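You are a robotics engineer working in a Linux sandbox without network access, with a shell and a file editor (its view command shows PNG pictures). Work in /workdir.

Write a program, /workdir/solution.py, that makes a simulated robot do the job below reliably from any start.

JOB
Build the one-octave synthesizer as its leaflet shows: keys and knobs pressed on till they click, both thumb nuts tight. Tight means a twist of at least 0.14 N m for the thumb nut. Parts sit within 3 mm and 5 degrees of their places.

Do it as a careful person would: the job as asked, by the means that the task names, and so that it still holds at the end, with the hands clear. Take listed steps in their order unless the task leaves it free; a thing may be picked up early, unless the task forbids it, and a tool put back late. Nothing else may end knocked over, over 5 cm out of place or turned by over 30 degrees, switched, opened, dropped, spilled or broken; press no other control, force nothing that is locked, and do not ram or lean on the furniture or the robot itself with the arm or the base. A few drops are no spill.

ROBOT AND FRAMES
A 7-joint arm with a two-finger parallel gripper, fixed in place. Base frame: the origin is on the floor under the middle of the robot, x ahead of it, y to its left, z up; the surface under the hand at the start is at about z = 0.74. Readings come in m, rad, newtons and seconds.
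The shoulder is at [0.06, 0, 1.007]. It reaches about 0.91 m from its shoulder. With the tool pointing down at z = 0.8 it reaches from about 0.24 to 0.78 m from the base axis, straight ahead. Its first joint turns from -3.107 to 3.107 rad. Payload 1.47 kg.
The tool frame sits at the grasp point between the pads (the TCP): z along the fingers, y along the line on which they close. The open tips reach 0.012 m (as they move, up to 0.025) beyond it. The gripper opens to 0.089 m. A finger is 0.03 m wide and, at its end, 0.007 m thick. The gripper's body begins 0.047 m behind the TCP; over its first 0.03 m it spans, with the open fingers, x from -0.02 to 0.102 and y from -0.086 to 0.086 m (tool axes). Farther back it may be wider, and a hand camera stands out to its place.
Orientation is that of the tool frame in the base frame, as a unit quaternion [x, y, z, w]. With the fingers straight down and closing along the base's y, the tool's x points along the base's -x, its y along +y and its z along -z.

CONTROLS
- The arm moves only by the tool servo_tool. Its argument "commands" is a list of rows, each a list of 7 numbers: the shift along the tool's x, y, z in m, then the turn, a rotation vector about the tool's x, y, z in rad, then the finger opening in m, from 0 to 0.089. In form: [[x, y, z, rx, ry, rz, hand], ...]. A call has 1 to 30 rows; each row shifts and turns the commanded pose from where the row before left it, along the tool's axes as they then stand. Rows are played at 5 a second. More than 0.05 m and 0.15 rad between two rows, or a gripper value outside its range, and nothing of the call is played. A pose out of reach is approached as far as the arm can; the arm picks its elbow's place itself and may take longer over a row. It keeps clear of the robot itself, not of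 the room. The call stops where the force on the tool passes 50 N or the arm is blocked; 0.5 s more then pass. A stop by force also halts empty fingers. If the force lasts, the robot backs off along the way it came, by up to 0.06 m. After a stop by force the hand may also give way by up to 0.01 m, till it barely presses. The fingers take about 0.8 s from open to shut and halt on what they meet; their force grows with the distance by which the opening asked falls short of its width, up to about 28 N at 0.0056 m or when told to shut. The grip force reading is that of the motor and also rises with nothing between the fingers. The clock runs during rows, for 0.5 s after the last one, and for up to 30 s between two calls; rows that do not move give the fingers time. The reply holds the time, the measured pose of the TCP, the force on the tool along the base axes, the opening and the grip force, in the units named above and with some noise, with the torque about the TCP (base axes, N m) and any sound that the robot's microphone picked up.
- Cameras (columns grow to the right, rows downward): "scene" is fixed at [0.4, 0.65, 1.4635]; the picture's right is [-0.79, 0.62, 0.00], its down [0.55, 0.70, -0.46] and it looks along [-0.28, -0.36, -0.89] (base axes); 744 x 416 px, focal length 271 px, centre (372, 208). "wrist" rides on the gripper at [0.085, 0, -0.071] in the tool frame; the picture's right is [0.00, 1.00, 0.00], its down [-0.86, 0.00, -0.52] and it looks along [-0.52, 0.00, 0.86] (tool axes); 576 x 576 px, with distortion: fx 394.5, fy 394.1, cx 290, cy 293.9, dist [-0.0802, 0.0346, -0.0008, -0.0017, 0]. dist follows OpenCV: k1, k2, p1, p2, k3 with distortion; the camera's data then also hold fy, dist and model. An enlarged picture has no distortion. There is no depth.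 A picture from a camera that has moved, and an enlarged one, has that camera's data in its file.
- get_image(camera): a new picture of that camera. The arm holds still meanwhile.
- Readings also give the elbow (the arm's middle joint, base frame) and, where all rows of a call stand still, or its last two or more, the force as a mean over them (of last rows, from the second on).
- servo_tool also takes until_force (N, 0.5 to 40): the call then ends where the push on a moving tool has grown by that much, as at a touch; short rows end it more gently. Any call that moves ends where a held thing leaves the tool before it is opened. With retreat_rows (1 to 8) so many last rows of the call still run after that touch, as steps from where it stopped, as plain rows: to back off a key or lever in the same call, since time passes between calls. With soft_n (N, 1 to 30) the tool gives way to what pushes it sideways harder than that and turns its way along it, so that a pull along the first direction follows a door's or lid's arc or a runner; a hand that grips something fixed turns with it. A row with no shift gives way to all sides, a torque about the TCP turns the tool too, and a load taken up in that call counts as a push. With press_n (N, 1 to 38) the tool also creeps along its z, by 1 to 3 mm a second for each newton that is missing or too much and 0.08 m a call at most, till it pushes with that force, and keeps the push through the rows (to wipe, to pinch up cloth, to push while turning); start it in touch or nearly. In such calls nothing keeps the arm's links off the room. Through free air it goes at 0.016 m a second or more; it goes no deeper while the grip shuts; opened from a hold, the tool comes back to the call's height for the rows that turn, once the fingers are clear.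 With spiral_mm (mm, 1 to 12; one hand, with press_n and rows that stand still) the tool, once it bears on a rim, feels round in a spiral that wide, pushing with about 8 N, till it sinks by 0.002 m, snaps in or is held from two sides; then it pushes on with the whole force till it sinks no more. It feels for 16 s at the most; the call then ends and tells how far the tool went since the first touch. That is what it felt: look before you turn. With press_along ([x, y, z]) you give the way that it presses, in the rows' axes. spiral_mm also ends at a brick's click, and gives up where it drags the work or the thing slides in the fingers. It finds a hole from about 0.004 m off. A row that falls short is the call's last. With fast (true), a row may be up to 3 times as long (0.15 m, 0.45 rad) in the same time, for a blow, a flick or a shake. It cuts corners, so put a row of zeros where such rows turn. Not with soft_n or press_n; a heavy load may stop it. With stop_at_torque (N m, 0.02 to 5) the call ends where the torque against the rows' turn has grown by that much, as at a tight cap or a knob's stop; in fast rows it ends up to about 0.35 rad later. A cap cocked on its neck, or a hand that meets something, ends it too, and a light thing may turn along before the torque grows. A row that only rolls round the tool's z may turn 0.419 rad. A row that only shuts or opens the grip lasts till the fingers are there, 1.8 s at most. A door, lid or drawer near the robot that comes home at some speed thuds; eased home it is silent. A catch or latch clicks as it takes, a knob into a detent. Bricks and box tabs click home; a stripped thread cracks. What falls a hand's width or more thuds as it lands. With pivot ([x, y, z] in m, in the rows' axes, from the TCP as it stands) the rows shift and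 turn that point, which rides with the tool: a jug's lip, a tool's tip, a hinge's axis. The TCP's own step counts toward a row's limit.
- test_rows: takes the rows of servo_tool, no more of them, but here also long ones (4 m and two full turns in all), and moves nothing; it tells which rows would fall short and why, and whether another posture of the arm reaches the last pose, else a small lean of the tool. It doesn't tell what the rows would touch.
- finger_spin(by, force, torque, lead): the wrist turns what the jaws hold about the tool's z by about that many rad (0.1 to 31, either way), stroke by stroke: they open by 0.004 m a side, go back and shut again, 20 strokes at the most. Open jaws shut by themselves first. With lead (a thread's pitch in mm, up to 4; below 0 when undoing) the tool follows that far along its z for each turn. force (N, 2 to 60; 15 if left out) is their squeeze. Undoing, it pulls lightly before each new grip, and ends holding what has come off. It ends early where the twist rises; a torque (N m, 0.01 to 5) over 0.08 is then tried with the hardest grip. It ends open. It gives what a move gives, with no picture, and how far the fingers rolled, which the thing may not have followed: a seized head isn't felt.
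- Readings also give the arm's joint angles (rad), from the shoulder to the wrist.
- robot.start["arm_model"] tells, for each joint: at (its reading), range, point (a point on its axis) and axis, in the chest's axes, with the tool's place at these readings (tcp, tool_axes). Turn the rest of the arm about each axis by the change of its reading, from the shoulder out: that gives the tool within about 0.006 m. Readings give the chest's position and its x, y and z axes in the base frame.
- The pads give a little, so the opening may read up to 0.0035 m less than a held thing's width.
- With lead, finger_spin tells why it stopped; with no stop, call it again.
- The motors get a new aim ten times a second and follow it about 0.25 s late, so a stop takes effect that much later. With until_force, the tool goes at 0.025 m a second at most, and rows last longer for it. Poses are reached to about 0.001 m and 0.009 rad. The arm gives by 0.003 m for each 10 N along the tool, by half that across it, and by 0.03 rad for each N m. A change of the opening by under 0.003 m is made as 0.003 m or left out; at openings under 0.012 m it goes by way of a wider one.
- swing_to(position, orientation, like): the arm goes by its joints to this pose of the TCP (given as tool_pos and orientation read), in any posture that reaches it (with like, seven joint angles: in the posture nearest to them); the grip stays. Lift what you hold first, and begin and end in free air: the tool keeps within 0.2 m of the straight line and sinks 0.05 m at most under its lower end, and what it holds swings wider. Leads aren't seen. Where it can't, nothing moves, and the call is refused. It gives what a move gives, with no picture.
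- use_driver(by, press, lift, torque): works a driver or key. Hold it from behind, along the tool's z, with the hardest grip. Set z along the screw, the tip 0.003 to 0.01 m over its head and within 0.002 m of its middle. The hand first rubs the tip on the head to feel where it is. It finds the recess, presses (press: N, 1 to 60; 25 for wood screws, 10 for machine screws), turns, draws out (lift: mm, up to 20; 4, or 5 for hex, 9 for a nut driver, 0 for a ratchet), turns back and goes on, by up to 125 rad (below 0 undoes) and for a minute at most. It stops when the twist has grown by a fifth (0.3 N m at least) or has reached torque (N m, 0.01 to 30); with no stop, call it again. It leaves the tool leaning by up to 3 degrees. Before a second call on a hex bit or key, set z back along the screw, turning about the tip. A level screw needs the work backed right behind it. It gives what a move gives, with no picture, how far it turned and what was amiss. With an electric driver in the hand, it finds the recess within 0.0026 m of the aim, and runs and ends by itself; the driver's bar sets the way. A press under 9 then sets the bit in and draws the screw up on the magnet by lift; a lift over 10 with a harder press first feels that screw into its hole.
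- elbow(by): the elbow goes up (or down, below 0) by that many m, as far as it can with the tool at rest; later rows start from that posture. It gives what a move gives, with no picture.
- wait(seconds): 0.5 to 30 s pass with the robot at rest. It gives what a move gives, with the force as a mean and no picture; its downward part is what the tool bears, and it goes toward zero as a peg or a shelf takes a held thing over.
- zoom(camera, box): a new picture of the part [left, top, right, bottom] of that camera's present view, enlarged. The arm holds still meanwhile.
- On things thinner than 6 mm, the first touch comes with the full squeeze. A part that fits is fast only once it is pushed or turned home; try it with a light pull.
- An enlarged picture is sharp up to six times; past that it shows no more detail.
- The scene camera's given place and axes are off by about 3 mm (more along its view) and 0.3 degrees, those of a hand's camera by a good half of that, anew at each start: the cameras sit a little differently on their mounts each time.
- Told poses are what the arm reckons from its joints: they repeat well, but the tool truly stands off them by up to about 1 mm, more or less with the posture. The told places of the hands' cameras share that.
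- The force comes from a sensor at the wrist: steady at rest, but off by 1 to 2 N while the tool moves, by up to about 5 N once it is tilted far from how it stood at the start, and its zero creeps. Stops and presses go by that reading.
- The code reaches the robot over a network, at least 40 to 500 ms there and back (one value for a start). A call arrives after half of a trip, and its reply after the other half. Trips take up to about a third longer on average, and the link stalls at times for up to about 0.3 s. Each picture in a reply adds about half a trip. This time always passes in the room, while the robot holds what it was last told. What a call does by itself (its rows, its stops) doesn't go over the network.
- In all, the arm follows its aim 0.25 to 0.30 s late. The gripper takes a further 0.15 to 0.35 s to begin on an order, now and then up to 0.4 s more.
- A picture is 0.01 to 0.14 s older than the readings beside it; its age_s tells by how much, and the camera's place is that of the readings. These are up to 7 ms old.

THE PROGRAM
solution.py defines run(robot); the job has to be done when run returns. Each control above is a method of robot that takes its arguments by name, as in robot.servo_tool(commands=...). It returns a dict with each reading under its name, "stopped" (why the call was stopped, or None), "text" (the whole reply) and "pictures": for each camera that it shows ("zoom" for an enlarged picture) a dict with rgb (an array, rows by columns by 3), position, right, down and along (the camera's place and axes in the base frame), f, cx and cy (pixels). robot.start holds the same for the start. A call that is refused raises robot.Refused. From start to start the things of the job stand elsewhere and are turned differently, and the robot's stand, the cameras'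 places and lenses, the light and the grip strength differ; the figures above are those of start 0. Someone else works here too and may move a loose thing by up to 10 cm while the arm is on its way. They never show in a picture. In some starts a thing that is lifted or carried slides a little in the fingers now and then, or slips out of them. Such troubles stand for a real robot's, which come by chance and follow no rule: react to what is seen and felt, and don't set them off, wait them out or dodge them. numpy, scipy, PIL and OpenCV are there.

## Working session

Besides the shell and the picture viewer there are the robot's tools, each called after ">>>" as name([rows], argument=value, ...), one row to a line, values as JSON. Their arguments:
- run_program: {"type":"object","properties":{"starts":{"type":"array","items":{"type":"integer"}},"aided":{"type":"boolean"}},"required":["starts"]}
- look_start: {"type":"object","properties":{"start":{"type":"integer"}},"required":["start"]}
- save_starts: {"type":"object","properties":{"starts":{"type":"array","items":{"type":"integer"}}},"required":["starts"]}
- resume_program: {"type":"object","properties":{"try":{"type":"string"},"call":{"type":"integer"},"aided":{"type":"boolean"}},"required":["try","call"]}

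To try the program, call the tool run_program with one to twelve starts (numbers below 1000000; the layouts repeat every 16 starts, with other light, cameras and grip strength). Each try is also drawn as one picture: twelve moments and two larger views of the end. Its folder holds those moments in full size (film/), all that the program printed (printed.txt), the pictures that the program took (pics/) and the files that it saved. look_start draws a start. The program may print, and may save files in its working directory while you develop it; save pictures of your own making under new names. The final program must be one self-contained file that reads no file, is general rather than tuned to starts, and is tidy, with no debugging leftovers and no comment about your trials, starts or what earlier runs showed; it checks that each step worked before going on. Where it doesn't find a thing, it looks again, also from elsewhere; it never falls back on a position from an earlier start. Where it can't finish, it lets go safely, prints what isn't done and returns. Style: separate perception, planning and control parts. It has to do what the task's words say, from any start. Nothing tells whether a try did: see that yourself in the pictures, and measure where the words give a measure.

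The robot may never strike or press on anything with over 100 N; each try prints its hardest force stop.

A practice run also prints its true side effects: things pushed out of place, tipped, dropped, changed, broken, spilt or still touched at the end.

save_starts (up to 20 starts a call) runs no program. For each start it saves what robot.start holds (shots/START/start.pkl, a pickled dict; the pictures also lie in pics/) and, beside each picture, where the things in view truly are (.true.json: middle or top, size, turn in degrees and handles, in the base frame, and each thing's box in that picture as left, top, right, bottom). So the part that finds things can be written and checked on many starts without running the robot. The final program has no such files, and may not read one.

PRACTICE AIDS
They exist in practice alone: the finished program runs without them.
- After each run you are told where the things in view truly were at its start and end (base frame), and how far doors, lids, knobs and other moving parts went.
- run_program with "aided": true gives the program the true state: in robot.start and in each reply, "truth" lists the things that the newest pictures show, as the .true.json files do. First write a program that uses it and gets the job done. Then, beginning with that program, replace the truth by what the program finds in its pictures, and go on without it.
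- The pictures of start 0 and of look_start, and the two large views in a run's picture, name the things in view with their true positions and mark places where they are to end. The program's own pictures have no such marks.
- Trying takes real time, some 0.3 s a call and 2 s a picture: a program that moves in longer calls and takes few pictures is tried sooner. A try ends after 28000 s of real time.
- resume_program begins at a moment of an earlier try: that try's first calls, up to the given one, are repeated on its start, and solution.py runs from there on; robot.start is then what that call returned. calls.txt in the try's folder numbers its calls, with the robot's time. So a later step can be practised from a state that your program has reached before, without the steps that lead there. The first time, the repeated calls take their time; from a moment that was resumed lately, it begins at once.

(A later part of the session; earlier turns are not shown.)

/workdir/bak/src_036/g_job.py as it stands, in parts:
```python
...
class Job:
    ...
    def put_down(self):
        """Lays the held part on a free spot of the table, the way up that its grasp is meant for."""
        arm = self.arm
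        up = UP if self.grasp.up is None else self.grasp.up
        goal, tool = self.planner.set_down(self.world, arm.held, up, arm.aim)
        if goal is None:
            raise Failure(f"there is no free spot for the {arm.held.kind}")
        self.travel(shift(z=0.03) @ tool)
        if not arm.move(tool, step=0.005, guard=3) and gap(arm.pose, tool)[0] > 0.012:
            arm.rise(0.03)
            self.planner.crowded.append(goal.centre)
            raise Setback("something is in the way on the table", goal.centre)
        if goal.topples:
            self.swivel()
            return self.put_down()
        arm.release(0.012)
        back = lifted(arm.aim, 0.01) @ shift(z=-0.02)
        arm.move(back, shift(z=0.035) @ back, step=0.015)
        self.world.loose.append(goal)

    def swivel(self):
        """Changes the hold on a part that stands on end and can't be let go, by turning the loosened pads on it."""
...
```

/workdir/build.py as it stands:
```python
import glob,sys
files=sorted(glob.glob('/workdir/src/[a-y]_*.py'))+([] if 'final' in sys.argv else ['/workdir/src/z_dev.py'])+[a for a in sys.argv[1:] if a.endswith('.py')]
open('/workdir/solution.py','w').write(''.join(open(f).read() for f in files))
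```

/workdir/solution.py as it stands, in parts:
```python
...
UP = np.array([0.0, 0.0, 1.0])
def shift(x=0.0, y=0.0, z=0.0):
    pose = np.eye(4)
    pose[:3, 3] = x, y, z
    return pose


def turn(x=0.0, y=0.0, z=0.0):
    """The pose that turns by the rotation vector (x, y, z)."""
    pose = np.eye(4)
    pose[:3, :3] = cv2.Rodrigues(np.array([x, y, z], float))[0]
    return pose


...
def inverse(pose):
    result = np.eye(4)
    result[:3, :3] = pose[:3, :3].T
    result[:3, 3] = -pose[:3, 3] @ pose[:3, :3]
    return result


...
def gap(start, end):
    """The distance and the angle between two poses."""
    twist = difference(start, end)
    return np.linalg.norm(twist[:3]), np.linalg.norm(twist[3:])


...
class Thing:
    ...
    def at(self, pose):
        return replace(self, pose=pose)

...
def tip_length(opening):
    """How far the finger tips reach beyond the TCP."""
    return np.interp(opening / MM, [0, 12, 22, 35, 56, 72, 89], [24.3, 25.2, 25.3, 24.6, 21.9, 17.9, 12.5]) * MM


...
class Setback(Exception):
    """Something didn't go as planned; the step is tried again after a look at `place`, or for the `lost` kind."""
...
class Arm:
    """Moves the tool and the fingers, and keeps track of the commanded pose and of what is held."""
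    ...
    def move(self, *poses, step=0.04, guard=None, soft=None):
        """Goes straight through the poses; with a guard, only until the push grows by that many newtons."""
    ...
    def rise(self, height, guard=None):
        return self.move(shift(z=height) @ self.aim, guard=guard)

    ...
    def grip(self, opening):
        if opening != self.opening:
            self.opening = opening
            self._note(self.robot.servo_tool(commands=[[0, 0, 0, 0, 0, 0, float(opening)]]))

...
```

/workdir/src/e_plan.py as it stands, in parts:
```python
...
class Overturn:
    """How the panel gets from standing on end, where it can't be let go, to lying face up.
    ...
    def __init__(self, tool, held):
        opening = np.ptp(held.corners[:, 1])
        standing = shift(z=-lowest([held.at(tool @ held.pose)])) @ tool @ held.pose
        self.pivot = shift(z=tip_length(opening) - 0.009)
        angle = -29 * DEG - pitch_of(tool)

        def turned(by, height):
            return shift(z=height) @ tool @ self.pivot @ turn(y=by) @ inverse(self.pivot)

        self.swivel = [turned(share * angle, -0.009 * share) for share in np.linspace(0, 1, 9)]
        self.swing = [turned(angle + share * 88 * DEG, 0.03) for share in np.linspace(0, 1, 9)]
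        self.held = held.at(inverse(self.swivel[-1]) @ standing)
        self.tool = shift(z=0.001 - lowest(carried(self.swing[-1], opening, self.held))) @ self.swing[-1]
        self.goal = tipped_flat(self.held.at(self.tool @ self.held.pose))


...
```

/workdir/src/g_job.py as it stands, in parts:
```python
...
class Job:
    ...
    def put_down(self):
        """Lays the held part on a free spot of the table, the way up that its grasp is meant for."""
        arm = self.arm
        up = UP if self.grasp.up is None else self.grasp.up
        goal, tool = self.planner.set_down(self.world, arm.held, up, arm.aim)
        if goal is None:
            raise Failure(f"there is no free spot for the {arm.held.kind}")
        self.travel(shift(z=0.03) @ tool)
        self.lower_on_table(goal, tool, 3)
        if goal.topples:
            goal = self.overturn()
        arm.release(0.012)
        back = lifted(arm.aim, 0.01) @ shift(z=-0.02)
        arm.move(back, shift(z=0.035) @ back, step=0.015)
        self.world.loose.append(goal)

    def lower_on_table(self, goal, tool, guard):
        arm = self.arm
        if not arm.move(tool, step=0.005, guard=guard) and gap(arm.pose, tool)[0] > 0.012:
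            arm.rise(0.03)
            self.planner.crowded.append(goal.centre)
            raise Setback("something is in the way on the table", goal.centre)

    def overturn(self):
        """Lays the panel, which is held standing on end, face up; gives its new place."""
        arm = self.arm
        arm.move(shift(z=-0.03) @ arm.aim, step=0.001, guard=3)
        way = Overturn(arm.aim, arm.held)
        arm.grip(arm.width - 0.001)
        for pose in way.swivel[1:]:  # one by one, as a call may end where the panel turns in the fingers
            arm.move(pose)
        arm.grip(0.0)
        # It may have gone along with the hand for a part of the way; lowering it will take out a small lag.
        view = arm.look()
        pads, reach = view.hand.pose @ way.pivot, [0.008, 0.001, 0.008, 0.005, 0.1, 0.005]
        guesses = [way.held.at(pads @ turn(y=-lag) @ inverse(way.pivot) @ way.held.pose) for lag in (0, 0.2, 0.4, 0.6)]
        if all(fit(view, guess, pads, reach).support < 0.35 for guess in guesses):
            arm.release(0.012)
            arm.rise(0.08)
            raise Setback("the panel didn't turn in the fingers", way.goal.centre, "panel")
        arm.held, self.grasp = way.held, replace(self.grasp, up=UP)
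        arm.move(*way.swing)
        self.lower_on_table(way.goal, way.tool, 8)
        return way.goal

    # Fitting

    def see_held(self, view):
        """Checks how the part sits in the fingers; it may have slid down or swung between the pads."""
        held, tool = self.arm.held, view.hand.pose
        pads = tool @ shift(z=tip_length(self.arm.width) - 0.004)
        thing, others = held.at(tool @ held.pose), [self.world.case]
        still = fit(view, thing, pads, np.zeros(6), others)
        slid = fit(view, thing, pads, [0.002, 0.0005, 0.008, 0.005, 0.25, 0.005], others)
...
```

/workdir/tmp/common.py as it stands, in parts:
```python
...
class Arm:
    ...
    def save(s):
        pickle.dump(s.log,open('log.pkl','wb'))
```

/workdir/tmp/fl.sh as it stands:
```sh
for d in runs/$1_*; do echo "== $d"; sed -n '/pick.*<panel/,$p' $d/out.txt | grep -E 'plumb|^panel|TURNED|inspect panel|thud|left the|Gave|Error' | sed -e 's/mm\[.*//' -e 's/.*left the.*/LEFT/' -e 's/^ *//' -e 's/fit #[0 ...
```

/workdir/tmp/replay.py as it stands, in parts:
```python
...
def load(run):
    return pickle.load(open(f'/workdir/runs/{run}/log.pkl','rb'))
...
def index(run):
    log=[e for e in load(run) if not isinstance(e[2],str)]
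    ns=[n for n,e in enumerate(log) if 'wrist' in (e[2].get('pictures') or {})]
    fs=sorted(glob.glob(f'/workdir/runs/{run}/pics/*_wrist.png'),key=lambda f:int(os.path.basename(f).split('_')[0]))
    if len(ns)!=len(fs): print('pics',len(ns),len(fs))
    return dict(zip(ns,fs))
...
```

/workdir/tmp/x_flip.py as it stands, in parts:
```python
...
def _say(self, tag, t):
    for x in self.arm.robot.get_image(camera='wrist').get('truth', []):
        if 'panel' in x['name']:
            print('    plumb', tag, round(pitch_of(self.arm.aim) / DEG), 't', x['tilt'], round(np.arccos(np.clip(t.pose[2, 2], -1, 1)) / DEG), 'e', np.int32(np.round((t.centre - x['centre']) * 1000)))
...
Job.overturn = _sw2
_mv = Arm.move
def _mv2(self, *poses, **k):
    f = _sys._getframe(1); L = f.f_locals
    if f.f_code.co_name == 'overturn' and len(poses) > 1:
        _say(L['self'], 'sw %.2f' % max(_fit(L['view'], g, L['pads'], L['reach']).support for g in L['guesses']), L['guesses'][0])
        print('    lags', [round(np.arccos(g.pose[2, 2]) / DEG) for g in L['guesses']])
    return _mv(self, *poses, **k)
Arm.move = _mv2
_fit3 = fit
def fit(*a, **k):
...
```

>>> run_program(starts=[7,3,13,1], aided=true)

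```text
start 7: the program ran to its end; ended at 2493 s after 1466 calls; force stops 0; side effects: none; picture: runs/042_start7/film.png
truly, at the start (base frame, m): knob panel middle [0.708, 0.168, 0.746], turned -52.0 degrees; black piano key middle [0.663, 0.057, 0.746], turned -144.0 degrees; black piano key middle [0.755, -0.036, 0.746], turned 139.0 degrees; black piano key middle [0.585, 0.173, 0.746], turned 58.0 degrees; black piano key middle [0.612, -0.011, 0.746], turned -117.0 degrees; black piano key middle [0.884, 0.124, 0.746], turned 71.0 degrees; white cf piano key middle [0.125, 0.565, 0.749], turned 125.0 degrees; white dga piano key middle [0.145, 0.447, 0.749], turned -144.0 degrees; white eb piano key middle [0.235, 0.692, 0.749], turned 117.0 degrees; white cf piano key middle [0.208, 0.539, 0.749], turned -48.0 degrees; white dga piano key middle [0.374, 0.727, 0.749], turned -32.0 degrees; white dga piano key middle [0.503, 0.556, 0.749], turned -143.0 degrees; white eb piano key middle [0.346, 0.562, 0.749], turned -86.0 degrees; white end piano key middle [0.248, 0.483, 0.749], turned -24.0 degrees; thumb nut middle [0.377, 0.302, 0.747], turned 177.0 degrees; thumb nut middle [0.606, 0.463, 0.747], turned -178.0 degrees
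truly, at the end (base frame, m): knob panel middle [0.531, 0.403, 0.781], turned -45.0 degrees; black piano key middle [0.466, 0.405, 0.77], turned -45.0 degrees; black piano key middle [0.516, 0.355, 0.77], turned -45.0 degrees; black piano key middle [0.45, 0.422, 0.77], turned -45.0 degrees; black piano key middle [0.5, 0.372, 0.77], turned -45.0 degrees; black piano key middle [0.533, 0.339, 0.77], turned -45.0 degrees; white cf piano key middle [0.476, 0.365, 0.765], turned -45.0 degrees; white dga piano key middle [0.443, 0.398, 0.765], turned -45.0 degrees; white eb piano key middle [0.526, 0.315, 0.765], turned -45.0 degrees; white cf piano key middle [0.426, 0.415, 0.765], turned -45.0 degrees; white dga piano key middle [0.509, 0.332, 0.765], turned -45.0 degrees; white dga piano key middle [0.492, 0.348, 0.765], turned -45.0 degrees; white eb piano key middle [0.459, 0.382, 0.765], turned -45.0 degrees; white end piano key middle [0.542, 0.299, 0.765], turned -45.0 degrees; thumb nut middle [0.46, 0.483, 0.794], turned 160.0 degrees; thumb nut middle [0.611, 0.333, 0.794], turned -51.0 degrees
panel: the panel isn't where it was seen | TURNED 6 1059 | TURNED 7 1097 | right thumb nut: the thumb nut slipped out of the fingers | The synthesizer is built. | cpu 123.29760071700001

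start 3: the program ran to its end; ended at 2986 s after 1571 calls; force stops 0; side effects: none; picture: runs/042_start3/film.png
truly, at the start (base frame, m): knob panel middle [0.58, 0.166, 0.746], turned -49.0 degrees; black piano key middle [0.262, 0.3, 0.746], turned 31.0 degrees; black piano key middle [0.569, 0.037, 0.746], turned 114.0 degrees; black piano key middle [0.809, 0.278, 0.746], turned -123.0 degrees; black piano key middle [0.703, 0.194, 0.746], turned -131.0 degrees; black piano key middle [0.708, 0.027, 0.746], turned -43.0 degrees; white cf piano key middle [0.336, 0.591, 0.749], turned -46.0 degrees; white dga piano key middle [0.135, 0.569, 0.749], turned -109.0 degrees; white eb piano key middle [0.221, 0.705, 0.749], turned -45.0 degrees; white cf piano key middle [0.055, 0.494, 0.749], turned -132.0 degrees; white dga piano key middle [0.292, 0.713, 0.749], turned -39.0 degrees; white dga piano key middle [0.373, 0.542, 0.749], turned -48.0 degrees; white eb piano key middle [0.301, 0.638, 0.749], turned -39.0 degrees; white end piano key middle [0.166, 0.427, 0.749], turned 153.0 degrees; thumb nut middle [0.407, 0.177, 0.747], turned -36.0 degrees; thumb nut middle [0.338, 0.223, 0.747], turned 161.0 degrees
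truly, at the end (base frame, m): knob panel middle [0.46, 0.403, 0.781], turned -45.0 degrees; black piano key middle [0.379, 0.421, 0.77], turned -45.0 degrees; black piano key middle [0.428, 0.371, 0.77], turned -46.0 degrees; black piano key middle [0.445, 0.354, 0.77], turned -45.0 degrees; black piano key middle [0.395, 0.404, 0.77], turned -45.0 degrees; black piano key middle [0.461, 0.338, 0.77], turned -45.0 degrees; white cf piano key middle [0.355, 0.414, 0.765], turned -45.0 degrees; white dga piano key middle [0.421, 0.347, 0.765], turned -46.0 degrees; white eb piano key middle [0.454, 0.314, 0.765], turned -45.0 degrees; white cf piano key middle [0.405, 0.364, 0.765], turned -45.0 degrees; white dga piano key middle [0.438, 0.331, 0.765], turned -45.0 degrees; white dga piano key middle [0.371, 0.397, 0.765], turned -45.0 degrees; white eb piano key middle [0.388, 0.381, 0.765], turned -45.0 degrees; white end piano key middle [0.471, 0.297, 0.765], turned -45.0 degrees; thumb nut middle [0.539, 0.331, 0.794], turned -48.0 degrees; thumb nut middle [0.389, 0.482, 0.794], turned 129.0 degrees
TURNED 6 1170 | TURNED 7 1212 | left thumb nut: the thumb nut slipped out of the fingers | green knob: the green knob was hemmed in | The synthesizer is built. | cpu 367.442015987

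start 13: the program ran to its end; ended at 2767 s after 1362 calls; force stops 0; side effects: none; picture: runs/042_start13/film.png
truly, at the start (base frame, m): knob panel middle [0.772, 0.148, 0.746], turned -145.0 degrees; black piano key middle [0.552, 0.259, 0.746], turned -35.0 degrees; black piano key middle [0.375, 0.207, 0.746], turned -61.0 degrees; black piano key middle [0.655, 0.328, 0.746], turned 55.0 degrees; black piano key middle [0.257, 0.32, 0.746], turned -60.0 degrees; black piano key middle [0.63, 0.225, 0.746], turned 173.0 degrees; white cf piano key middle [0.045, 0.496, 0.749], turned 47.0 degrees; white dga piano key middle [0.127, 0.537, 0.749], turned -45.0 degrees; white eb piano key middle [0.103, 0.659, 0.749], turned 143.0 degrees; white cf piano key middle [0.107, 0.575, 0.749], turned -44.0 degrees; white dga piano key middle [0.2, 0.676, 0.749], turned -38.0 degrees; white dga piano key middle [0.343, 0.585, 0.749], turned 132.0 degrees; white eb piano key middle [0.268, 0.676, 0.749], turned -46.0 degrees; white end piano key middle [0.212, 0.546, 0.749], turned -39.0 degrees; thumb nut middle [0.182, 0.409, 0.747], turned 23.0 degrees; thumb nut middle [0.539, 0.326, 0.747], turned 111.0 degrees
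truly, at the end (base frame, m): knob panel middle [0.426, 0.439, 0.781], turned -45.0 degrees; black piano key middle [0.394, 0.407, 0.77], turned -45.0 degrees; black piano key middle [0.361, 0.441, 0.77], turned -45.0 degrees; black piano key middle [0.427, 0.374, 0.77], turned -45.0 degrees; black piano key middle [0.344, 0.457, 0.77], turned -46.0 degrees; black piano key middle [0.41, 0.39, 0.77], turned -45.0 degrees; white cf piano key middle [0.37, 0.4, 0.765], turned -45.0 degrees; white dga piano key middle [0.387, 0.384, 0.765], turned -45.0 degrees; white eb piano key middle [0.42, 0.35, 0.765], turned -45.0 degrees; white cf piano key middle [0.32, 0.45, 0.765], turned -45.0 degrees; white dga piano key middle [0.403, 0.367, 0.765], turned -45.0 degrees; white dga piano key middle [0.337, 0.434, 0.765], turned -45.0 degrees; white eb piano key middle [0.354, 0.417, 0.765], turned -45.0 degrees; white end piano key middle [0.436, 0.333, 0.765], turned -45.0 degrees; thumb nut middle [0.505, 0.367, 0.794], turned -24.0 degrees; thumb nut middle [0.355, 0.519, 0.794], turned 155.0 degrees
TURNED 5 1011 | TURNED 6 1017 | panel: the panel didn't turn in the fingers | TURNED 7 1066 | The synthesizer is built. | cpu 177.800526951

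start 1: the program ran to its end; ended at 2381 s after 1480 calls; force stops 0; side effects: none; picture: runs/042_start1/film.png
truly, at the start (base frame, m): knob panel middle [0.735, -0.035, 0.746], turned 115.0 degrees; black piano key middle [0.636, -0.094, 0.746], turned 57.0 degrees; black piano key middle [0.563, -0.035, 0.746], turned -45.0 degrees; black piano key middle [0.604, 0.315, 0.746], turned 77.0 degrees; black piano key middle [0.372, 0.141, 0.746], turned -29.0 degrees; black piano key middle [0.508, 0.038, 0.746], turned 117.0 degrees; white cf piano key middle [0.48, 0.557, 0.749], turned -40.0 degrees; white dga piano key middle [0.202, 0.401, 0.749], turned -44.0 degrees; white eb piano key middle [0.257, 0.226, 0.749], turned -131.0 degrees; white cf piano key middle [0.118, 0.423, 0.749], turned 95.0 degrees; white dga piano key middle [0.323, 0.544, 0.749], turned -25.0 degrees; white dga piano key middle [0.308, 0.341, 0.749], turned -42.0 degrees; white eb piano key middle [0.19, 0.593, 0.749], turned -40.0 degrees; white end piano key middle [0.261, 0.391, 0.749], turned -52.0 degrees; thumb nut middle [0.668, 0.261, 0.747], turned -157.0 degrees; thumb nut middle [0.545, 0.379, 0.747], turned 178.0 degrees
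truly, at the end (base frame, m): knob panel middle [0.496, 0.296, 0.781], turned -45.0 degrees; black piano key middle [0.497, 0.232, 0.77], turned -45.0 degrees; black piano key middle [0.464, 0.265, 0.77], turned -46.0 degrees; black piano key middle [0.48, 0.248, 0.77], turned -45.0 degrees; black piano key middle [0.414, 0.315, 0.77], turned -45.0 degrees; black piano key middle [0.431, 0.298, 0.77], turned -45.0 degrees; white cf piano key middle [0.39, 0.308, 0.765], turned -45.0 degrees; white dga piano key middle [0.457, 0.241, 0.765], turned -45.0 degrees; white eb piano key middle [0.423, 0.275, 0.765], turned -45.0 degrees; white cf piano key middle [0.44, 0.258, 0.765], turned -45.0 degrees; white dga piano key middle [0.473, 0.225, 0.765], turned -45.0 degrees; white dga piano key middle [0.407, 0.291, 0.765], turned -45.0 degrees; white eb piano key middle [0.49, 0.208, 0.765], turned -45.0 degrees; white end piano key middle [0.506, 0.191, 0.765], turned -45.0 degrees; thumb nut middle [0.575, 0.225, 0.794], turned -164.0 degrees; thumb nut middle [0.425, 0.376, 0.794], turned 163.0 degrees
panel: the panel slipped out of the fingers | TURNED 6 1085 | TURNED 7 1121 | panel: the panel isn't where it was seen | The synthesizer is built. | cpu 161.47721125700002
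```

```bash
cd /workdir && bash tmp/fl.sh 042 2200
```

```text
== runs/042_start1
s0.90 |sw 0.73 -29 t 67 90|end 59 t 176 180|T0 804|s0.89 |sw 0.96 -29 t 95 90|end 59 t 3 0|T1 846|s0.91 |sw 0.99 -29 t 86 90|end 59 t 178 180|T2 884|s0.86 |sw 0.98 -29 t 91 90|end 59 t 3 0|T3 928|s0.87 |LEFT|the panel slipped out of the fingers|s0.81 |sw 0.92 -29 t 87 90|end 59 t 177 180|T4 995|s0.87 |sw 0.58 -29 t 115 90|end 59 t 3 0|T5 1033|s0.40 |the panel isn't where it was seen|s0.92 |LEFT|the panel slipped out of the fingers|#1074 swing_to t1534.7 z224.5 F[0.5, -0.1, 0.2] w0.0888 thud|T6 1085|s0.85 |sw 0.43 -29 t 103 90|end 59 t 4 0|T7 1121|s0.48 |the panel isn't where it was seen|s0.95 |

== runs/042_start13
s0.95 |LEFT|sw 1.00 -29 t 88 90|LEFT|the panel slipped out of the fingers|T0 753|s1.00 |LEFT|sw 0.97 -29 t 94 90|LEFT|the panel slipped out of the fingers|T1 803|s0.94 |2 LEFT|sw 0.97 -29 t 62 90|end 59 t 177 180|T2 841|s0.77 |LEFT|the panel slipped out of the fingers|s1.00 |2 LEFT|sw 0.46 -29 t 95 90|end 59 t 3 0|T3 910|s0.38 |the panel isn't where it was seen|s0.84 |sw 1.00 -29 t 90 90|end 59 t 178 180|T4 969|s1.00 |sw 0.77 -29 t 123 90|end 59 t 4 0|T5 1011|s0.73 |T6 1017|s0.71 |LEFT|the panel didn't turn in the fingers|T7 1066|s1.00 |

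== runs/042_start3
s0.95 |LEFT|sw 0.99 -29 t 89 90|end 59 t 176 180|T0 778|s0.98 |LEFT|sw 0.97 -29 t 90 90|end 59 t 2 0|T1 821|s1.00 |4 LEFT|sw 0.97 -29 t 89 90|end 59 t 175 180|T2 867|s0.87 |LEFT|the panel slipped out of the fingers|s0.93 |4 LEFT|the panel didn't turn in the fingers|T3 1045|s0.98 |LEFT|sw 0.96 -29 t 90 90|end 59 t 176 180|T4 1082|s0.98 |2 LEFT|sw 0.97 -29 t 92 90|end 59 t 3 0|T5 1126|s0.99 |2 LEFT|sw 0.99 -29 t 89 89|end 59 t 176 180|T6 1170|s0.91 |sw 0.98 -29 t 89 90|end 59 t 2 0|T7 1212|s1.00 |LEFT|

== runs/042_start7
s0.85 |sw 0.98 -29 t 89 90|end 59 t 179 180|T0 801|s0.90 |LEFT|sw 0.98 -29 t 90 90|end 59 t 2 0|T1 840|s0.86 |sw 1.00 -29 t 92 90|end 59 t 177 180|T2 878|s0.91 |sw 0.98 -29 t 94 90|end 59 t 2 0|T3 916|s0.63 |sw 0.95 -29 t 56 90|something is in the way on the table|LEFT|s0.60 |T4 962|s0.91 |2 LEFT|sw 0.39 -29 t 92 90|end 59 t 2 0|T5 1003|s0.49 |the panel isn't where it was seen|s0.88 |sw 0.99 -29 t 91 90|end 59 t 177 180|T6 1059|s0.81 |sw 0.96 -29 t 92 90|end 59 t 3 0|T7 1097|s0.99 |LEFT|
```

```bash
cd /workdir && sed -n '/pick.*<panel/,$p' runs/042_start13/out.txt | sed -n '1,22p' | cut -c1-170; echo ......; grep -n -B14 -A6 "didn't turn" runs/042_start13/out.txt | cut -c1-170; echo .....; grep -n -B14 -A12 "didn't turn" runs/042_start3/out.txt | cut -c1-170
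```

```text
  pick #702 <panel [771.8 147.9 746.2] up[0. 0. 1.] y-55.2> <w56.0 o72 c1.00 k0>
    fit #706 fit panel s0.95 mm[0.8 0.2 0. ] deg[ 0.  0. -0.]
    fit #706 inspect panel s0.95 mm[0.8 0.2 0. ] deg[ 0.  0. -0.]
    fit #712 fit panel s0.64 mm[-0.2  0.5  0. ] deg[0. 0. 0.]
  put_down #713
      REFUSED swing_to it found no way there; nothing moved
      #722 servo_tool t1254.1 z196.7 F[-2.0, -2.4, -2.0] w0.056 stopped in row 5: the force on the tool chang 
      #730 servo_tool t1266.6 z203.5 F[-0.4, -0.2, 2.6] w0.056 stopped in row 3: the held thing left the too 
    plumb sw 1.00 -29 t 88 90 e [ 2 10  0]
    lags [90, 79, 67, 56]
      #739 servo_tool t1288.7 z84.1 F[-0.5, -1.3, -1.4] w0.0412 stopped in row 30: the held thing left the to 
panel: the panel slipped out of the fingers
  recover #740  
  take_stock #740 
    fit #753 fit case s0.83 mm[-0.7 -0.4  0. ] deg[0. 0. 0.]
    search [1.04, 1.04, 1.04, 1.04] <panel [676.3 200.9 746.2] up[-0. -0. -1.] y172.5>
    fit #753 fit yellow knob s1.00 mm[ 0.5 -0.1  0. ] deg[0. 0. 0.]
    fit #753 fit red knob s1.00 mm[-1.4  2.3  0. ] deg[0. 0. 0.]
    fit #753 fit red knob s1.00 mm[-0.3 -0.6  0. ] deg[0. 0. 0.]
    fit #753 fit blue knob s0.95 mm[-0.3 -0.8  0. ] deg[0. 0. 0.]
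    fit #753 fit yellow knob s1.00 mm[ 0.1 -0.4  0. ] deg[0. 0. 0.]
    fit #753 fit thumb nut s0.95 mm[ 1.  -0.3  0. ] deg[0. 0. 0.]
......
930-    lags [90, 101, 113, 124]
931-    plumb end 59 t 4 0 e [  5 -31  -9]
932-TURNED 5 1011
933-  pick #1011 <panel [670.8 252.1 746.2] up[-0. -0.  1.] y-170.1> <w56.0 o72 c1.00 k0>
934-    fit #1017 fit panel s0.73 mm[  1.8 -11.1  -0. ] deg[ 0.  -0.  -0.2]
935-    fit #1017 inspect panel s0.73 mm[  1.8 -11.1  -0. ] deg[-30.6 177.4  -0. ]
936-TURNED 6 1017
937-  pick #1017 <panel [672.6 241.  746.2] up[-0.  0. -1.] y9.7> <w56.0 o72 c1.00 k0>
938-    fit #1021 fit panel s0.71 mm[-1.   4.5  0. ] deg[ 0.  0. -0.]
939-    fit #1021 inspect panel s0.71 mm[-1.   4.5  0. ] deg[ 0.  0. -0.]
940-    fit #1027 fit panel s0.52 mm[0.4 1.3 0. ] deg[ 0.   0.  -0.2]
941-  put_down #1028
942-      REFUSED swing_to it found no way there; nothing moved
943-      #1042 servo_tool t1922.2 z173.4 F[-1.5, 0.1, 0.3] w0.0549 stopped in row 3: the held thing left the too 
944:panel: the panel didn't turn in the fingers
945-  recover #1053  
946-  take_stock #1053 
947-    fit #1066 fit case s0.85 mm[-0.4 -0.5  0. ] deg[0.  0.  0.1]
948-    search [1.02, 1.02, 1.02, 1.02] <panel [660.5 269.7 746.2] up[0. 0. 1.] y27.2>
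949-    fit #1066 fit panel s0.55 mm[-1.3  0.3  0. ] deg[ 0.   0.  -2.8]
950-    fit #1066 fit panel s0.87 mm[-1.6  0.3  0. ] deg[ 0.   0.  -2.9]
.....
831-    fit #894 fit thumb nut s0.95 mm[0.5 0.6 0. ] deg[0. 0. 0.]
832-    fit #894 fit yellow knob s1.00 mm[-0.3 -1.7  0. ] deg[0. 0. 0.]
833-    fit #894 fit thumb nut s0.95 mm[0.6 0.5 0. ] deg[0. 0. 0.]
834-    stock 4 views; missing {} extra {} lost panel -> None odd ['<panel [692.7 111.6 746.2] up[-0. -0. -1.] y-150.6>'] cpu 14
835-  pick #894 <panel [692.7 111.6 746.2] up[-0. -0. -1.] y-150.6> <w56.0 o72 c1.00 k0>
836-    fit #898 fit panel s0.93 mm[ 0.4 -0.1  0. ] deg[ 0.  -0.   0.1]
837-    fit #898 inspect panel s0.93 mm[ 0.4 -0.1  0. ] deg[ 0.  -0.   0.1]
838-    fit #904 fit panel s0.97 mm[ 0.2 -0.3 -0. ] deg[-0.  0.  0.]
839-  put_down #905
840-      #910 servo_tool t1478.5 z195.4 F[0.3, 0.4, 2.5] w0.056 stopped in row 6: the force on the tool chang 
841-      #914 servo_tool t1484.5 z199.6 F[0.8, 0.0, 3.9] w0.056 stopped in row 3: the held thing left the too 
842-      #916 servo_tool t1487.5 z202.0 F[1.6, 0.1, 3.7] w0.056 stopped in row 3: the held thing left the too 
843-      #920 servo_tool t1493.8 z202.9 F[1.5, -0.1, 1.2] w0.056 stopped in row 3: the held thing left the too 
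844-      #923 servo_tool t1498.3 z198.9 F[0.6, 0.0, 2.0] w0.056 stopped in row 3: the held thing left the too 
845:panel: the panel didn't turn in the fingers
846-  recover #929  
847-  take_stock #929 
848-    fit #942 fit case s0.86 mm[-0.1  0.2  0. ] deg[0.  0.  0.1]
849-    search [np.float64(0.35), np.float64(0.34), np.float64(0.33), np.float64(0.32)] <panel [753.5 150.5 768.2] up[ 0.  1. -0.] y74.1>
850-    fit #942 fit panel s0.43 mm[-1.3  0.1  0. ] deg[0.  0.  4.7]
851-    fit #942 fit panel s0.45 mm[-0.4  5.   0. ] deg[0.  0.  4.7]
852-    fit #942 fit panel s0.28 mm[-1.2  2.2  0. ] deg[ 0.   0.  -2.9]
853-    fit #942 fit panel s0.36 mm[-2.7 -2.4  0. ] deg[ 0.   0.  -0.6]
854-    fit #942 fit green knob s0.84 mm[-0.1 -0.4  0. ] deg[0. 0. 0.]
855-    fit #942 fit blue knob s1.00 mm[-0.7  0.6  0. ] deg[0. 0. 0.]
856-    fit #942 fit red knob s1.00 mm[-0.1  0.6  0. ] deg[0. 0. 0.]
857-    fit #942 fit thumb nut s0.97 mm[-0.3  0.4  0. ] deg[0. 0. 0.]
```

```bash
cd /workdir && cat > tmp/t68.py <<'EOF'
import pickle,sys,glob,numpy as np
from PIL import Image
ims=[]
for run,lo,hi in (('042_start3',905,930),('042_start13',1028,1054)):
    L=pickle.load(open(f'runs/{run}/log.pkl','rb'))
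    k=0; 
    pics=sorted(glob.glob(f'runs/{run}/pics/*wrist.png'))
    n=0
    for name,a,r in L:
        if isinstance(r,str): continue
        if name=='get_image' or name=='start':
            if lo<=n<=hi:
                tr=[x for x in r.get('truth',[]) if 'panel' in x['name']]
                print(run,n,pics[k].split('/')[-1] if k<len(pics) else None,[(x['centre'],x['tilt']) for x in tr])
                ims.append(pics[k])
            k+=1
        n+=1
W=Image.new('RGB',(500*len(ims),500))
for i,p in enumerate(ims): W.paste(Image.open(p).resize((500,500)),(500*i,0))
W.save('tmp/m.png')
EOF
python3 tmp/t68.py
```

```text
042_start3 927 205_wrist.png [([0.669, 0.114, 0.858], 91)]
042_start13 1051 673_wrist.png [([0.661, 0.27, 0.746], 0)]
```

View /workdir/tmp/m.png

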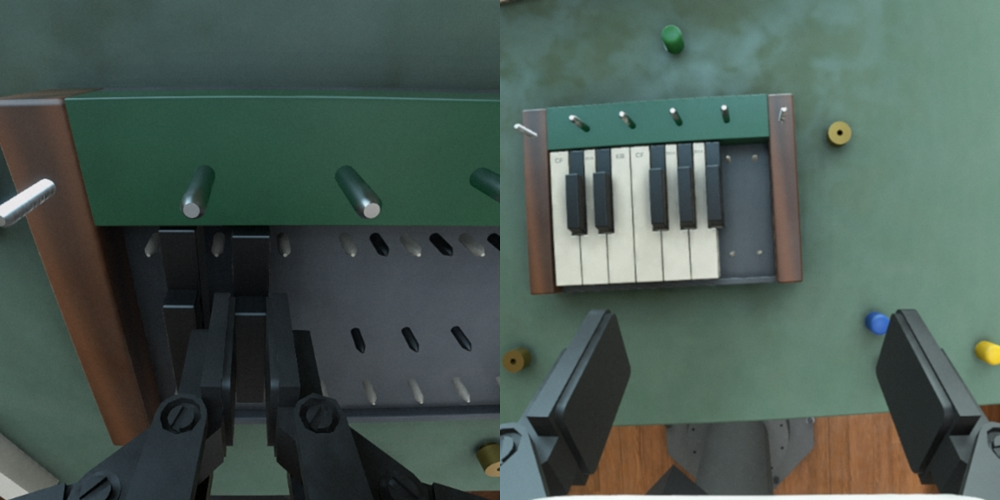

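```bash
cd /workdir && sed -i "s#pics=sorted(glob.glob(f'runs/{run}/pics/\*wrist.png'))#pics=sorted(glob.glob(f'runs/{run}/pics/*wrist.png'),key=lambda p:int(p.split('/')[-1].split('_')[0]))#" tmp/t68.py && python3 tmp/t68.py
```

```text
042_start3 927 991_wrist.png [([0.669, 0.114, 0.858], 91)]
042_start13 1051 1123_wrist.png [([0.661, 0.27, 0.746], 0)]
```

View /workdir/tmp/m.png

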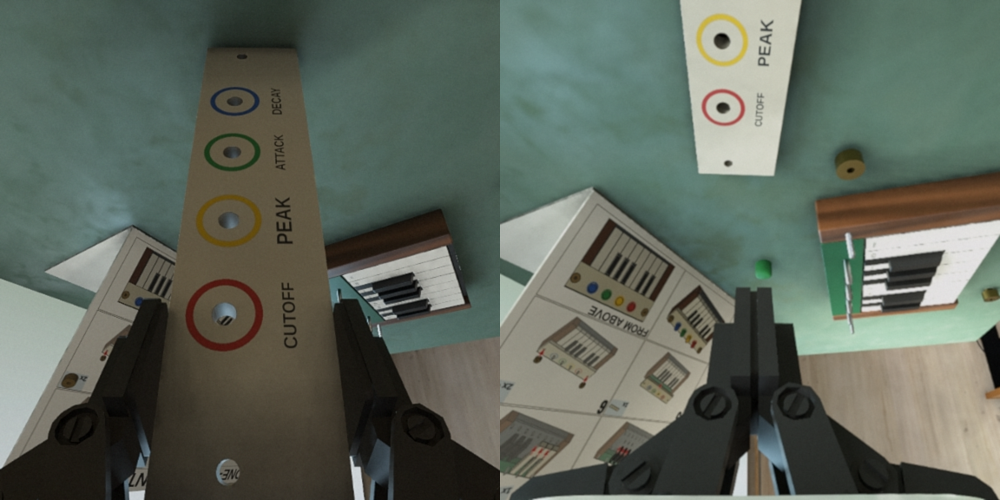

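```bash
cd /workdir/tmp && cat > e1.py <<'EOF'
def sub(f, a, b):
    p='/workdir/src/'+f; s=open(p).read(); assert s.count(a)==1,(f,a,s.count(a)); open(p,'w').write(s.replace(a,b))
def between(f,a,b,new):
    p='/workdir/src/'+f; s=open(p).read(); i=s.index(a); j=s.index(b,i); open(p,'w').write(s[:i]+new+s[j:])
sub('g_job.py','''        self.lower_on_table(goal, tool, 3)
''','''        if not arm.move(tool, step=0.005, guard=3) and gap(arm.pose, tool)[0] > 0.012:
            arm.rise(0.03)
            self.planner.crowded.append(goal.centre)
            raise Setback("something is in the way on the table", goal.centre)
''')
between('g_job.py','    def lower_on_table(','    # Fitting','''    def overturn(self):
        """Brings the panel, which is held standing on end, down on the table face up; gives its new place."""
        arm = self.arm
        arm.move(shift(z=-0.03) @ arm.aim, step=0.001, guard=3)
        way = Overturn(arm.aim, arm.held)
        arm.grip(arm.width - 0.001)
        for pose in way.swivel[1:]:  # one by one, as a call may end where the panel turns in the fingers
            arm.move(pose)
        arm.grip(0.0)
        arm.held, self.grasp = way.held, replace(self.grasp, up=UP)
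        arm.move(*way.swing)
        # If it went along with the hand for a part of the swivel, it now hangs askew; the table evens that out.
        if not arm.move(way.tool, step=0.005, guard=8) and gap(arm.pose, way.tool)[0] > 0.003:
            arm.move(way.tool, step=0.005, guard=8)
        return way.goal

''')
sub('e_plan.py','''        self.pivot = shift(z=tip_length(opening) - 0.009)
''','''        pivot = shift(z=tip_length(opening) - 0.009)
''')
sub('e_plan.py',"tool @ self.pivot @ turn(y=by) @ inverse(self.pivot)","tool @ pivot @ turn(y=by) @ inverse(pivot)")
s=open('x_flip.py').read()
i=s.index("_mv = Arm.move"); j=s.index("_fit3 = fit")
s=s[:i]+'''_mv = Arm.move
def _mv2(self, *poses, **k):
    f = _sys._getframe(1); L = f.f_locals
    if f.f_code.co_name == 'overturn' and len(poses) > 1:
        _say(L['self'], 'sw', self.held.at(self.pose @ self.held.pose))
    return _mv(self, *poses, **k)
Arm.move = _mv2
'''+s[j:]
open('x_flip.py','w').write(s)
EOF
python3 e1.py && cd /workdir && python3 build.py tmp/x_flip.py && python3 -m pyflakes solution.py 2>/dev/null | head; grep -n "pivot" src/g_job.py; awk 'length>120' src/[a-y]_*.py
```

```text
(no output)
```

>>> run_program(starts=[6,10,3,8], aided=true)

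```text
start 6: the program ran to its end; ended at 2434 s after 1396 calls; force stops 0; side effects: none; picture: runs/043_start6/film.png
truly, at the start (base frame, m): knob panel middle [0.432, -0.351, 0.746], turned -99.0 degrees; black piano key middle [0.311, -0.136, 0.746], turned -43.0 degrees; black piano key middle [0.31, -0.317, 0.746], turned 58.0 degrees; black piano key middle [0.436, -0.573, 0.746], turned -50.0 degrees; black piano key middle [0.321, -0.423, 0.746], turned 30.0 degrees; black piano key middle [0.561, -0.412, 0.746], turned 152.0 degrees; white cf piano key middle [0.546, 0.129, 0.749], turned 95.0 degrees; white dga piano key middle [0.466, 0.281, 0.749], turned -98.0 degrees; white eb piano key middle [0.408, 0.145, 0.749], turned -161.0 degrees; white cf piano key middle [0.323, 0.242, 0.749], turned 178.0 degrees; white dga piano key middle [0.697, 0.269, 0.749], turned -166.0 degrees; white dga piano key middle [0.582, -0.016, 0.749], turned 0.0 degrees; white eb piano key middle [0.532, 0.185, 0.749], turned -86.0 degrees; white end piano key middle [0.3, 0.052, 0.749], turned -171.0 degrees; thumb nut middle [0.332, 0.152, 0.747], turned -27.0 degrees; thumb nut middle [0.61, -0.243, 0.747], turned -48.0 degrees
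truly, at the end (base frame, m): knob panel middle [0.511, -0.09, 0.781], turned -90.0 degrees; black piano key middle [0.466, -0.02, 0.77], turned -90.0 degrees; black piano key middle [0.466, -0.043, 0.77], turned -90.0 degrees; black piano key middle [0.466, -0.137, 0.77], turned -90.0 degrees; black piano key middle [0.466, -0.114, 0.77], turned -90.0 degrees; black piano key middle [0.466, -0.09, 0.77], turned -91.0 degrees; white cf piano key middle [0.444, -0.078, 0.765], turned -90.0 degrees; white dga piano key middle [0.444, -0.102, 0.765], turned -90.0 degrees; white eb piano key middle [0.444, -0.055, 0.765], turned -90.0 degrees; white cf piano key middle [0.445, -0.008, 0.765], turned -90.0 degrees; white dga piano key middle [0.444, -0.125, 0.765], turned -90.0 degrees; white dga piano key middle [0.444, -0.031, 0.765], turned -90.0 degrees; white eb piano key middle [0.444, -0.149, 0.765], turned -90.0 degrees; white end piano key middle [0.444, -0.172, 0.765], turned -90.0 degrees; thumb nut middle [0.516, -0.197, 0.794], turned -87.0 degrees; thumb nut middle [0.517, 0.016, 0.794], turned -24.0 degrees
TURNED 4 939 | TURNED 5 979 | TURNED 6 1021 | TURNED 7 1061 | The synthesizer is built. | cpu 105.517070216

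start 10: the program ran to its end; ended at 2349 s after 1345 calls; force stops 0; side effects: none; picture: runs/043_start10/film.png
truly, at the start (base frame, m): knob panel middle [0.659, 0.104, 0.746], turned 68.0 degrees; black piano key middle [0.471, 0.432, 0.746], turned 83.0 degrees; black piano key middle [0.691, -0.032, 0.746], turned 138.0 degrees; black piano key middle [0.791, -0.017, 0.746], turned 158.0 degrees; black piano key middle [0.736, -0.113, 0.746], turned 134.0 degrees; black piano key middle [0.555, -0.09, 0.746], turned 63.0 degrees; white cf piano key middle [0.357, 0.419, 0.749], turned -42.0 degrees; white dga piano key middle [0.253, 0.415, 0.749], turned -36.0 degrees; white eb piano key middle [0.242, 0.273, 0.749], turned 63.0 degrees; white cf piano key middle [0.287, 0.661, 0.749], turned -45.0 degrees; white dga piano key middle [0.406, 0.649, 0.749], turned -27.0 degrees; white dga piano key middle [0.227, 0.545, 0.749], turned 3.0 degrees; white eb piano key middle [0.142, 0.458, 0.749], turned -10.0 degrees; white end piano key middle [0.404, 0.524, 0.749], turned -135.0 degrees; thumb nut middle [0.337, 0.19, 0.747], turned -58.0 degrees; thumb nut middle [0.5, 0.006, 0.747], turned -88.0 degrees
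truly, at the end (base frame, m): knob panel middle [0.496, 0.297, 0.781], turned -45.0 degrees; black piano key middle [0.498, 0.232, 0.77], turned -45.0 degrees; black piano key middle [0.431, 0.299, 0.77], turned -45.0 degrees; black piano key middle [0.464, 0.266, 0.77], turned -45.0 degrees; black piano key middle [0.481, 0.249, 0.77], turned -45.0 degrees; black piano key middle [0.415, 0.316, 0.77], turned -45.0 degrees; white cf piano key middle [0.391, 0.309, 0.765], turned -45.0 degrees; white dga piano key middle [0.408, 0.292, 0.765], turned -45.0 degrees; white eb piano key middle [0.424, 0.275, 0.765], turned -45.0 degrees; white cf piano key middle [0.441, 0.259, 0.765], turned -45.0 degrees; white dga piano key middle [0.474, 0.225, 0.765], turned -45.0 degrees; white dga piano key middle [0.457, 0.242, 0.765], turned -46.0 degrees; white eb piano key middle [0.49, 0.209, 0.765], turned -45.0 degrees; white end piano key middle [0.507, 0.192, 0.765], turned -45.0 degrees; thumb nut middle [0.425, 0.377, 0.794], turned -75.0 degrees; thumb nut middle [0.575, 0.226, 0.794], turned -76.0 degrees
TURNED 4 940 | TURNED 5 980 | TURNED 6 1016 | TURNED 7 1056 | The synthesizer is built. | cpu 125.553024729

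start 3: the program ran to its end; ended at 2604 s after 1397 calls; force stops 0; side effects: none; picture: runs/043_start3/film.png
truly, at the start (base frame, m): knob panel middle [0.58, 0.166, 0.746], turned -49.0 degrees; black piano key middle [0.262, 0.3, 0.746], turned 31.0 degrees; black piano key middle [0.569, 0.037, 0.746], turned 114.0 degrees; black piano key middle [0.809, 0.278, 0.746], turned -123.0 degrees; black piano key middle [0.703, 0.194, 0.746], turned -131.0 degrees; black piano key middle [0.708, 0.027, 0.746], turned -43.0 degrees; white cf piano key middle [0.336, 0.591, 0.749], turned -46.0 degrees; white dga piano key middle [0.135, 0.569, 0.749], turned -109.0 degrees; white eb piano key middle [0.221, 0.705, 0.749], turned -45.0 degrees; white cf piano key middle [0.055, 0.494, 0.749], turned -132.0 degrees; white dga piano key middle [0.292, 0.713, 0.749], turned -39.0 degrees; white dga piano key middle [0.373, 0.542, 0.749], turned -48.0 degrees; white eb piano key middle [0.301, 0.638, 0.749], turned -39.0 degrees; white end piano key middle [0.166, 0.427, 0.749], turned 153.0 degrees; thumb nut middle [0.407, 0.177, 0.747], turned -36.0 degrees; thumb nut middle [0.338, 0.223, 0.747], turned 161.0 degrees
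truly, at the end (base frame, m): knob panel middle [0.461, 0.404, 0.781], turned -45.0 degrees; black piano key middle [0.379, 0.422, 0.77], turned -45.0 degrees; black piano key middle [0.429, 0.372, 0.77], turned -45.0 degrees; black piano key middle [0.446, 0.355, 0.77], turned -45.0 degrees; black piano key middle [0.396, 0.405, 0.77], turned -45.0 degrees; black piano key middle [0.462, 0.339, 0.77], turned -45.0 degrees; white cf piano key middle [0.356, 0.415, 0.765], turned -45.0 degrees; white dga piano key middle [0.422, 0.348, 0.765], turned -45.0 degrees; white eb piano key middle [0.455, 0.315, 0.765], turned -45.0 degrees; white cf piano key middle [0.405, 0.365, 0.765], turned -45.0 degrees; white dga piano key middle [0.438, 0.332, 0.765], turned -45.0 degrees; white dga piano key middle [0.372, 0.398, 0.765], turned -45.0 degrees; white eb piano key middle [0.389, 0.382, 0.765], turned -45.0 degrees; white end piano key middle [0.472, 0.298, 0.765], turned -45.0 degrees; thumb nut middle [0.54, 0.332, 0.794], turned -56.0 degrees; thumb nut middle [0.39, 0.483, 0.794], turned 145.0 degrees
TURNED 5 996 | panel: the panel slipped out of the fingers | TURNED 6 1065 | TURNED 7 1106 | The synthesizer is built. | cpu 151.93089337400002

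start 8: the program ran to its end; ended at 2299 s after 1360 calls; force stops 0; side effects: none; picture: runs/043_start8/film.png
truly, at the start (base frame, m): knob panel middle [0.554, 0.006, 0.746], turned -94.0 degrees; black piano key middle [0.433, -0.053, 0.746], turned -54.0 degrees; black piano key middle [0.349, 0.185, 0.746], turned 4.0 degrees; black piano key middle [0.411, -0.146, 0.746], turned 79.0 degrees; black piano key middle [0.311, -0.036, 0.746], turned -146.0 degrees; black piano key middle [0.42, 0.11, 0.746], turned -85.0 degrees; white cf piano key middle [0.571, 0.463, 0.749], turned -59.0 degrees; white dga piano key middle [0.461, 0.646, 0.749], turned 87.0 degrees; white eb piano key middle [0.39, 0.565, 0.749], turned 49.0 degrees; white cf piano key middle [0.507, 0.697, 0.749], turned 86.0 degrees; white dga piano key middle [0.424, 0.428, 0.749], turned -75.0 degrees; white dga piano key middle [0.608, 0.625, 0.749], turned 91.0 degrees; white eb piano key middle [0.625, 0.54, 0.749], turned -99.0 degrees; white end piano key middle [0.331, 0.424, 0.749], turned 8.0 degrees; thumb nut middle [0.426, 0.491, 0.747], turned -81.0 degrees; thumb nut middle [0.505, -0.173, 0.747], turned -55.0 degrees
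truly, at the end (base frame, m): knob panel middle [0.561, 0.26, 0.781], turned -90.0 degrees; black piano key middle [0.516, 0.26, 0.77], turned -90.0 degrees; black piano key middle [0.517, 0.307, 0.77], turned -90.0 degrees; black piano key middle [0.516, 0.237, 0.77], turned -90.0 degrees; black piano key middle [0.516, 0.213, 0.77], turned -90.0 degrees; black piano key middle [0.517, 0.331, 0.77], turned -90.0 degrees; white cf piano key middle [0.495, 0.342, 0.765], turned -90.0 degrees; white dga piano key middle [0.495, 0.225, 0.765], turned -90.0 degrees; white eb piano key middle [0.495, 0.295, 0.765], turned -90.0 degrees; white cf piano key middle [0.495, 0.272, 0.765], turned -90.0 degrees; white dga piano key middle [0.495, 0.319, 0.765], turned -90.0 degrees; white dga piano key middle [0.495, 0.248, 0.765], turned -90.0 degrees; white eb piano key middle [0.495, 0.201, 0.765], turned -90.0 degrees; white end piano key middle [0.495, 0.178, 0.765], turned -90.0 degrees; thumb nut middle [0.567, 0.366, 0.794], turned -173.0 degrees; thumb nut middle [0.567, 0.153, 0.794], turned -60.0 degrees
TURNED 4 958 | TURNED 5 995 | TURNED 6 1031 | TURNED 7 1068 | The synthesizer is built. | cpu 102.896060007
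```

```bash
cd /workdir && bash tmp/fl.sh 043 2200; mkdir -p bak/src_043 && cp src/*.py bak/src_043/
```

```text
== runs/043_start10
s0.78 |LEFT|sw -29 t 89 90|end 59 t 178 180|T0 783|s0.99 |sw -29 t 106 90|end 59 t 2 0|T1 819|s0.90 |sw -29 t 86 90|end 59 t 178 180|T2 859|s0.91 |sw -29 t 91 90|end 59 t 2 0|T3 899|s0.92 |LEFT|sw -29 t 85 90|end 59 t 179 180|T4 940|s0.88 |sw -29 t 94 90|end 59 t 2 0|T5 980|s0.91 |sw -29 t 76 90|end 59 t 179 180|T6 1016|s0.84 |sw -29 t 93 90|end 59 t 3 0|T7 1056|s0.86 |

== runs/043_start3
s0.94 |LEFT|sw -29 t 91 90|end 59 t 179 180|T0 794|s0.91 |sw -29 t 91 90|end 59 t 3 0|T1 834|s0.99 |LEFT|sw -29 t 90 90|end 59 t 175 180|T2 875|s0.91 |LEFT|sw -29 t 90 90|end 59 t 3 0|T3 916|s0.97 |sw -29 t 91 90|end 59 t 179 180|T4 956|s0.87 |sw -29 t 90 90|end 59 t 2 0|T5 996|s0.99 |LEFT|the panel slipped out of the fingers|s0.87 |LEFT|sw -29 t 89 90|end 59 t 177 180|T6 1065|s0.91 |LEFT|sw -29 t 97 90|end 59 t 3 0|T7 1106|s1.00 |

== runs/043_start6
s0.77 |sw -29 t 76 90|end 59 t 177 180|T0 758|s0.90 |sw -29 t 103 90|end 59 t 2 0|T1 798|s0.96 |LEFT|sw -29 t 89 90|end 59 t 178 180|T2 839|s0.89 |LEFT|sw -29 t 121 90|end 63 t 29 0|T3 882|s0.42 |the panel isn't where it was seen|s0.97 |2 LEFT|sw -29 t 66 91|end 60 t 177 180|T4 939|s0.88 |sw -29 t 93 90|end 59 t 4 0|T5 979|s1.00 |2 LEFT|sw -29 t 86 90|end 59 t 177 180|T6 1021|s0.89 |sw -29 t 95 90|end 59 t 7 0|T7 1061|s1.00 |

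== runs/043_start8
s0.94 |LEFT|sw -29 t 90 90|end 59 t 177 180|T0 809|s1.00 |LEFT|sw -29 t 102 90|end 59 t 3 0|T1 846|s1.00 |LEFT|sw -29 t 87 89|end 59 t 178 180|T2 883|s1.00 |2 LEFT|sw -29 t 90 90|end 59 t 3 0|T3 921|s1.00 |LEFT|sw -29 t 90 90|end 59 t 178 180|T4 958|s1.00 |LEFT|sw -29 t 90 90|end 59 t 2 0|T5 995|s0.93 |sw -29 t 79 90|end 59 t 179 180|T6 1031|s1.00 |LEFT|sw -29 t 94 90|end 59 t 5 0|T7 1068|s1.00 |
```

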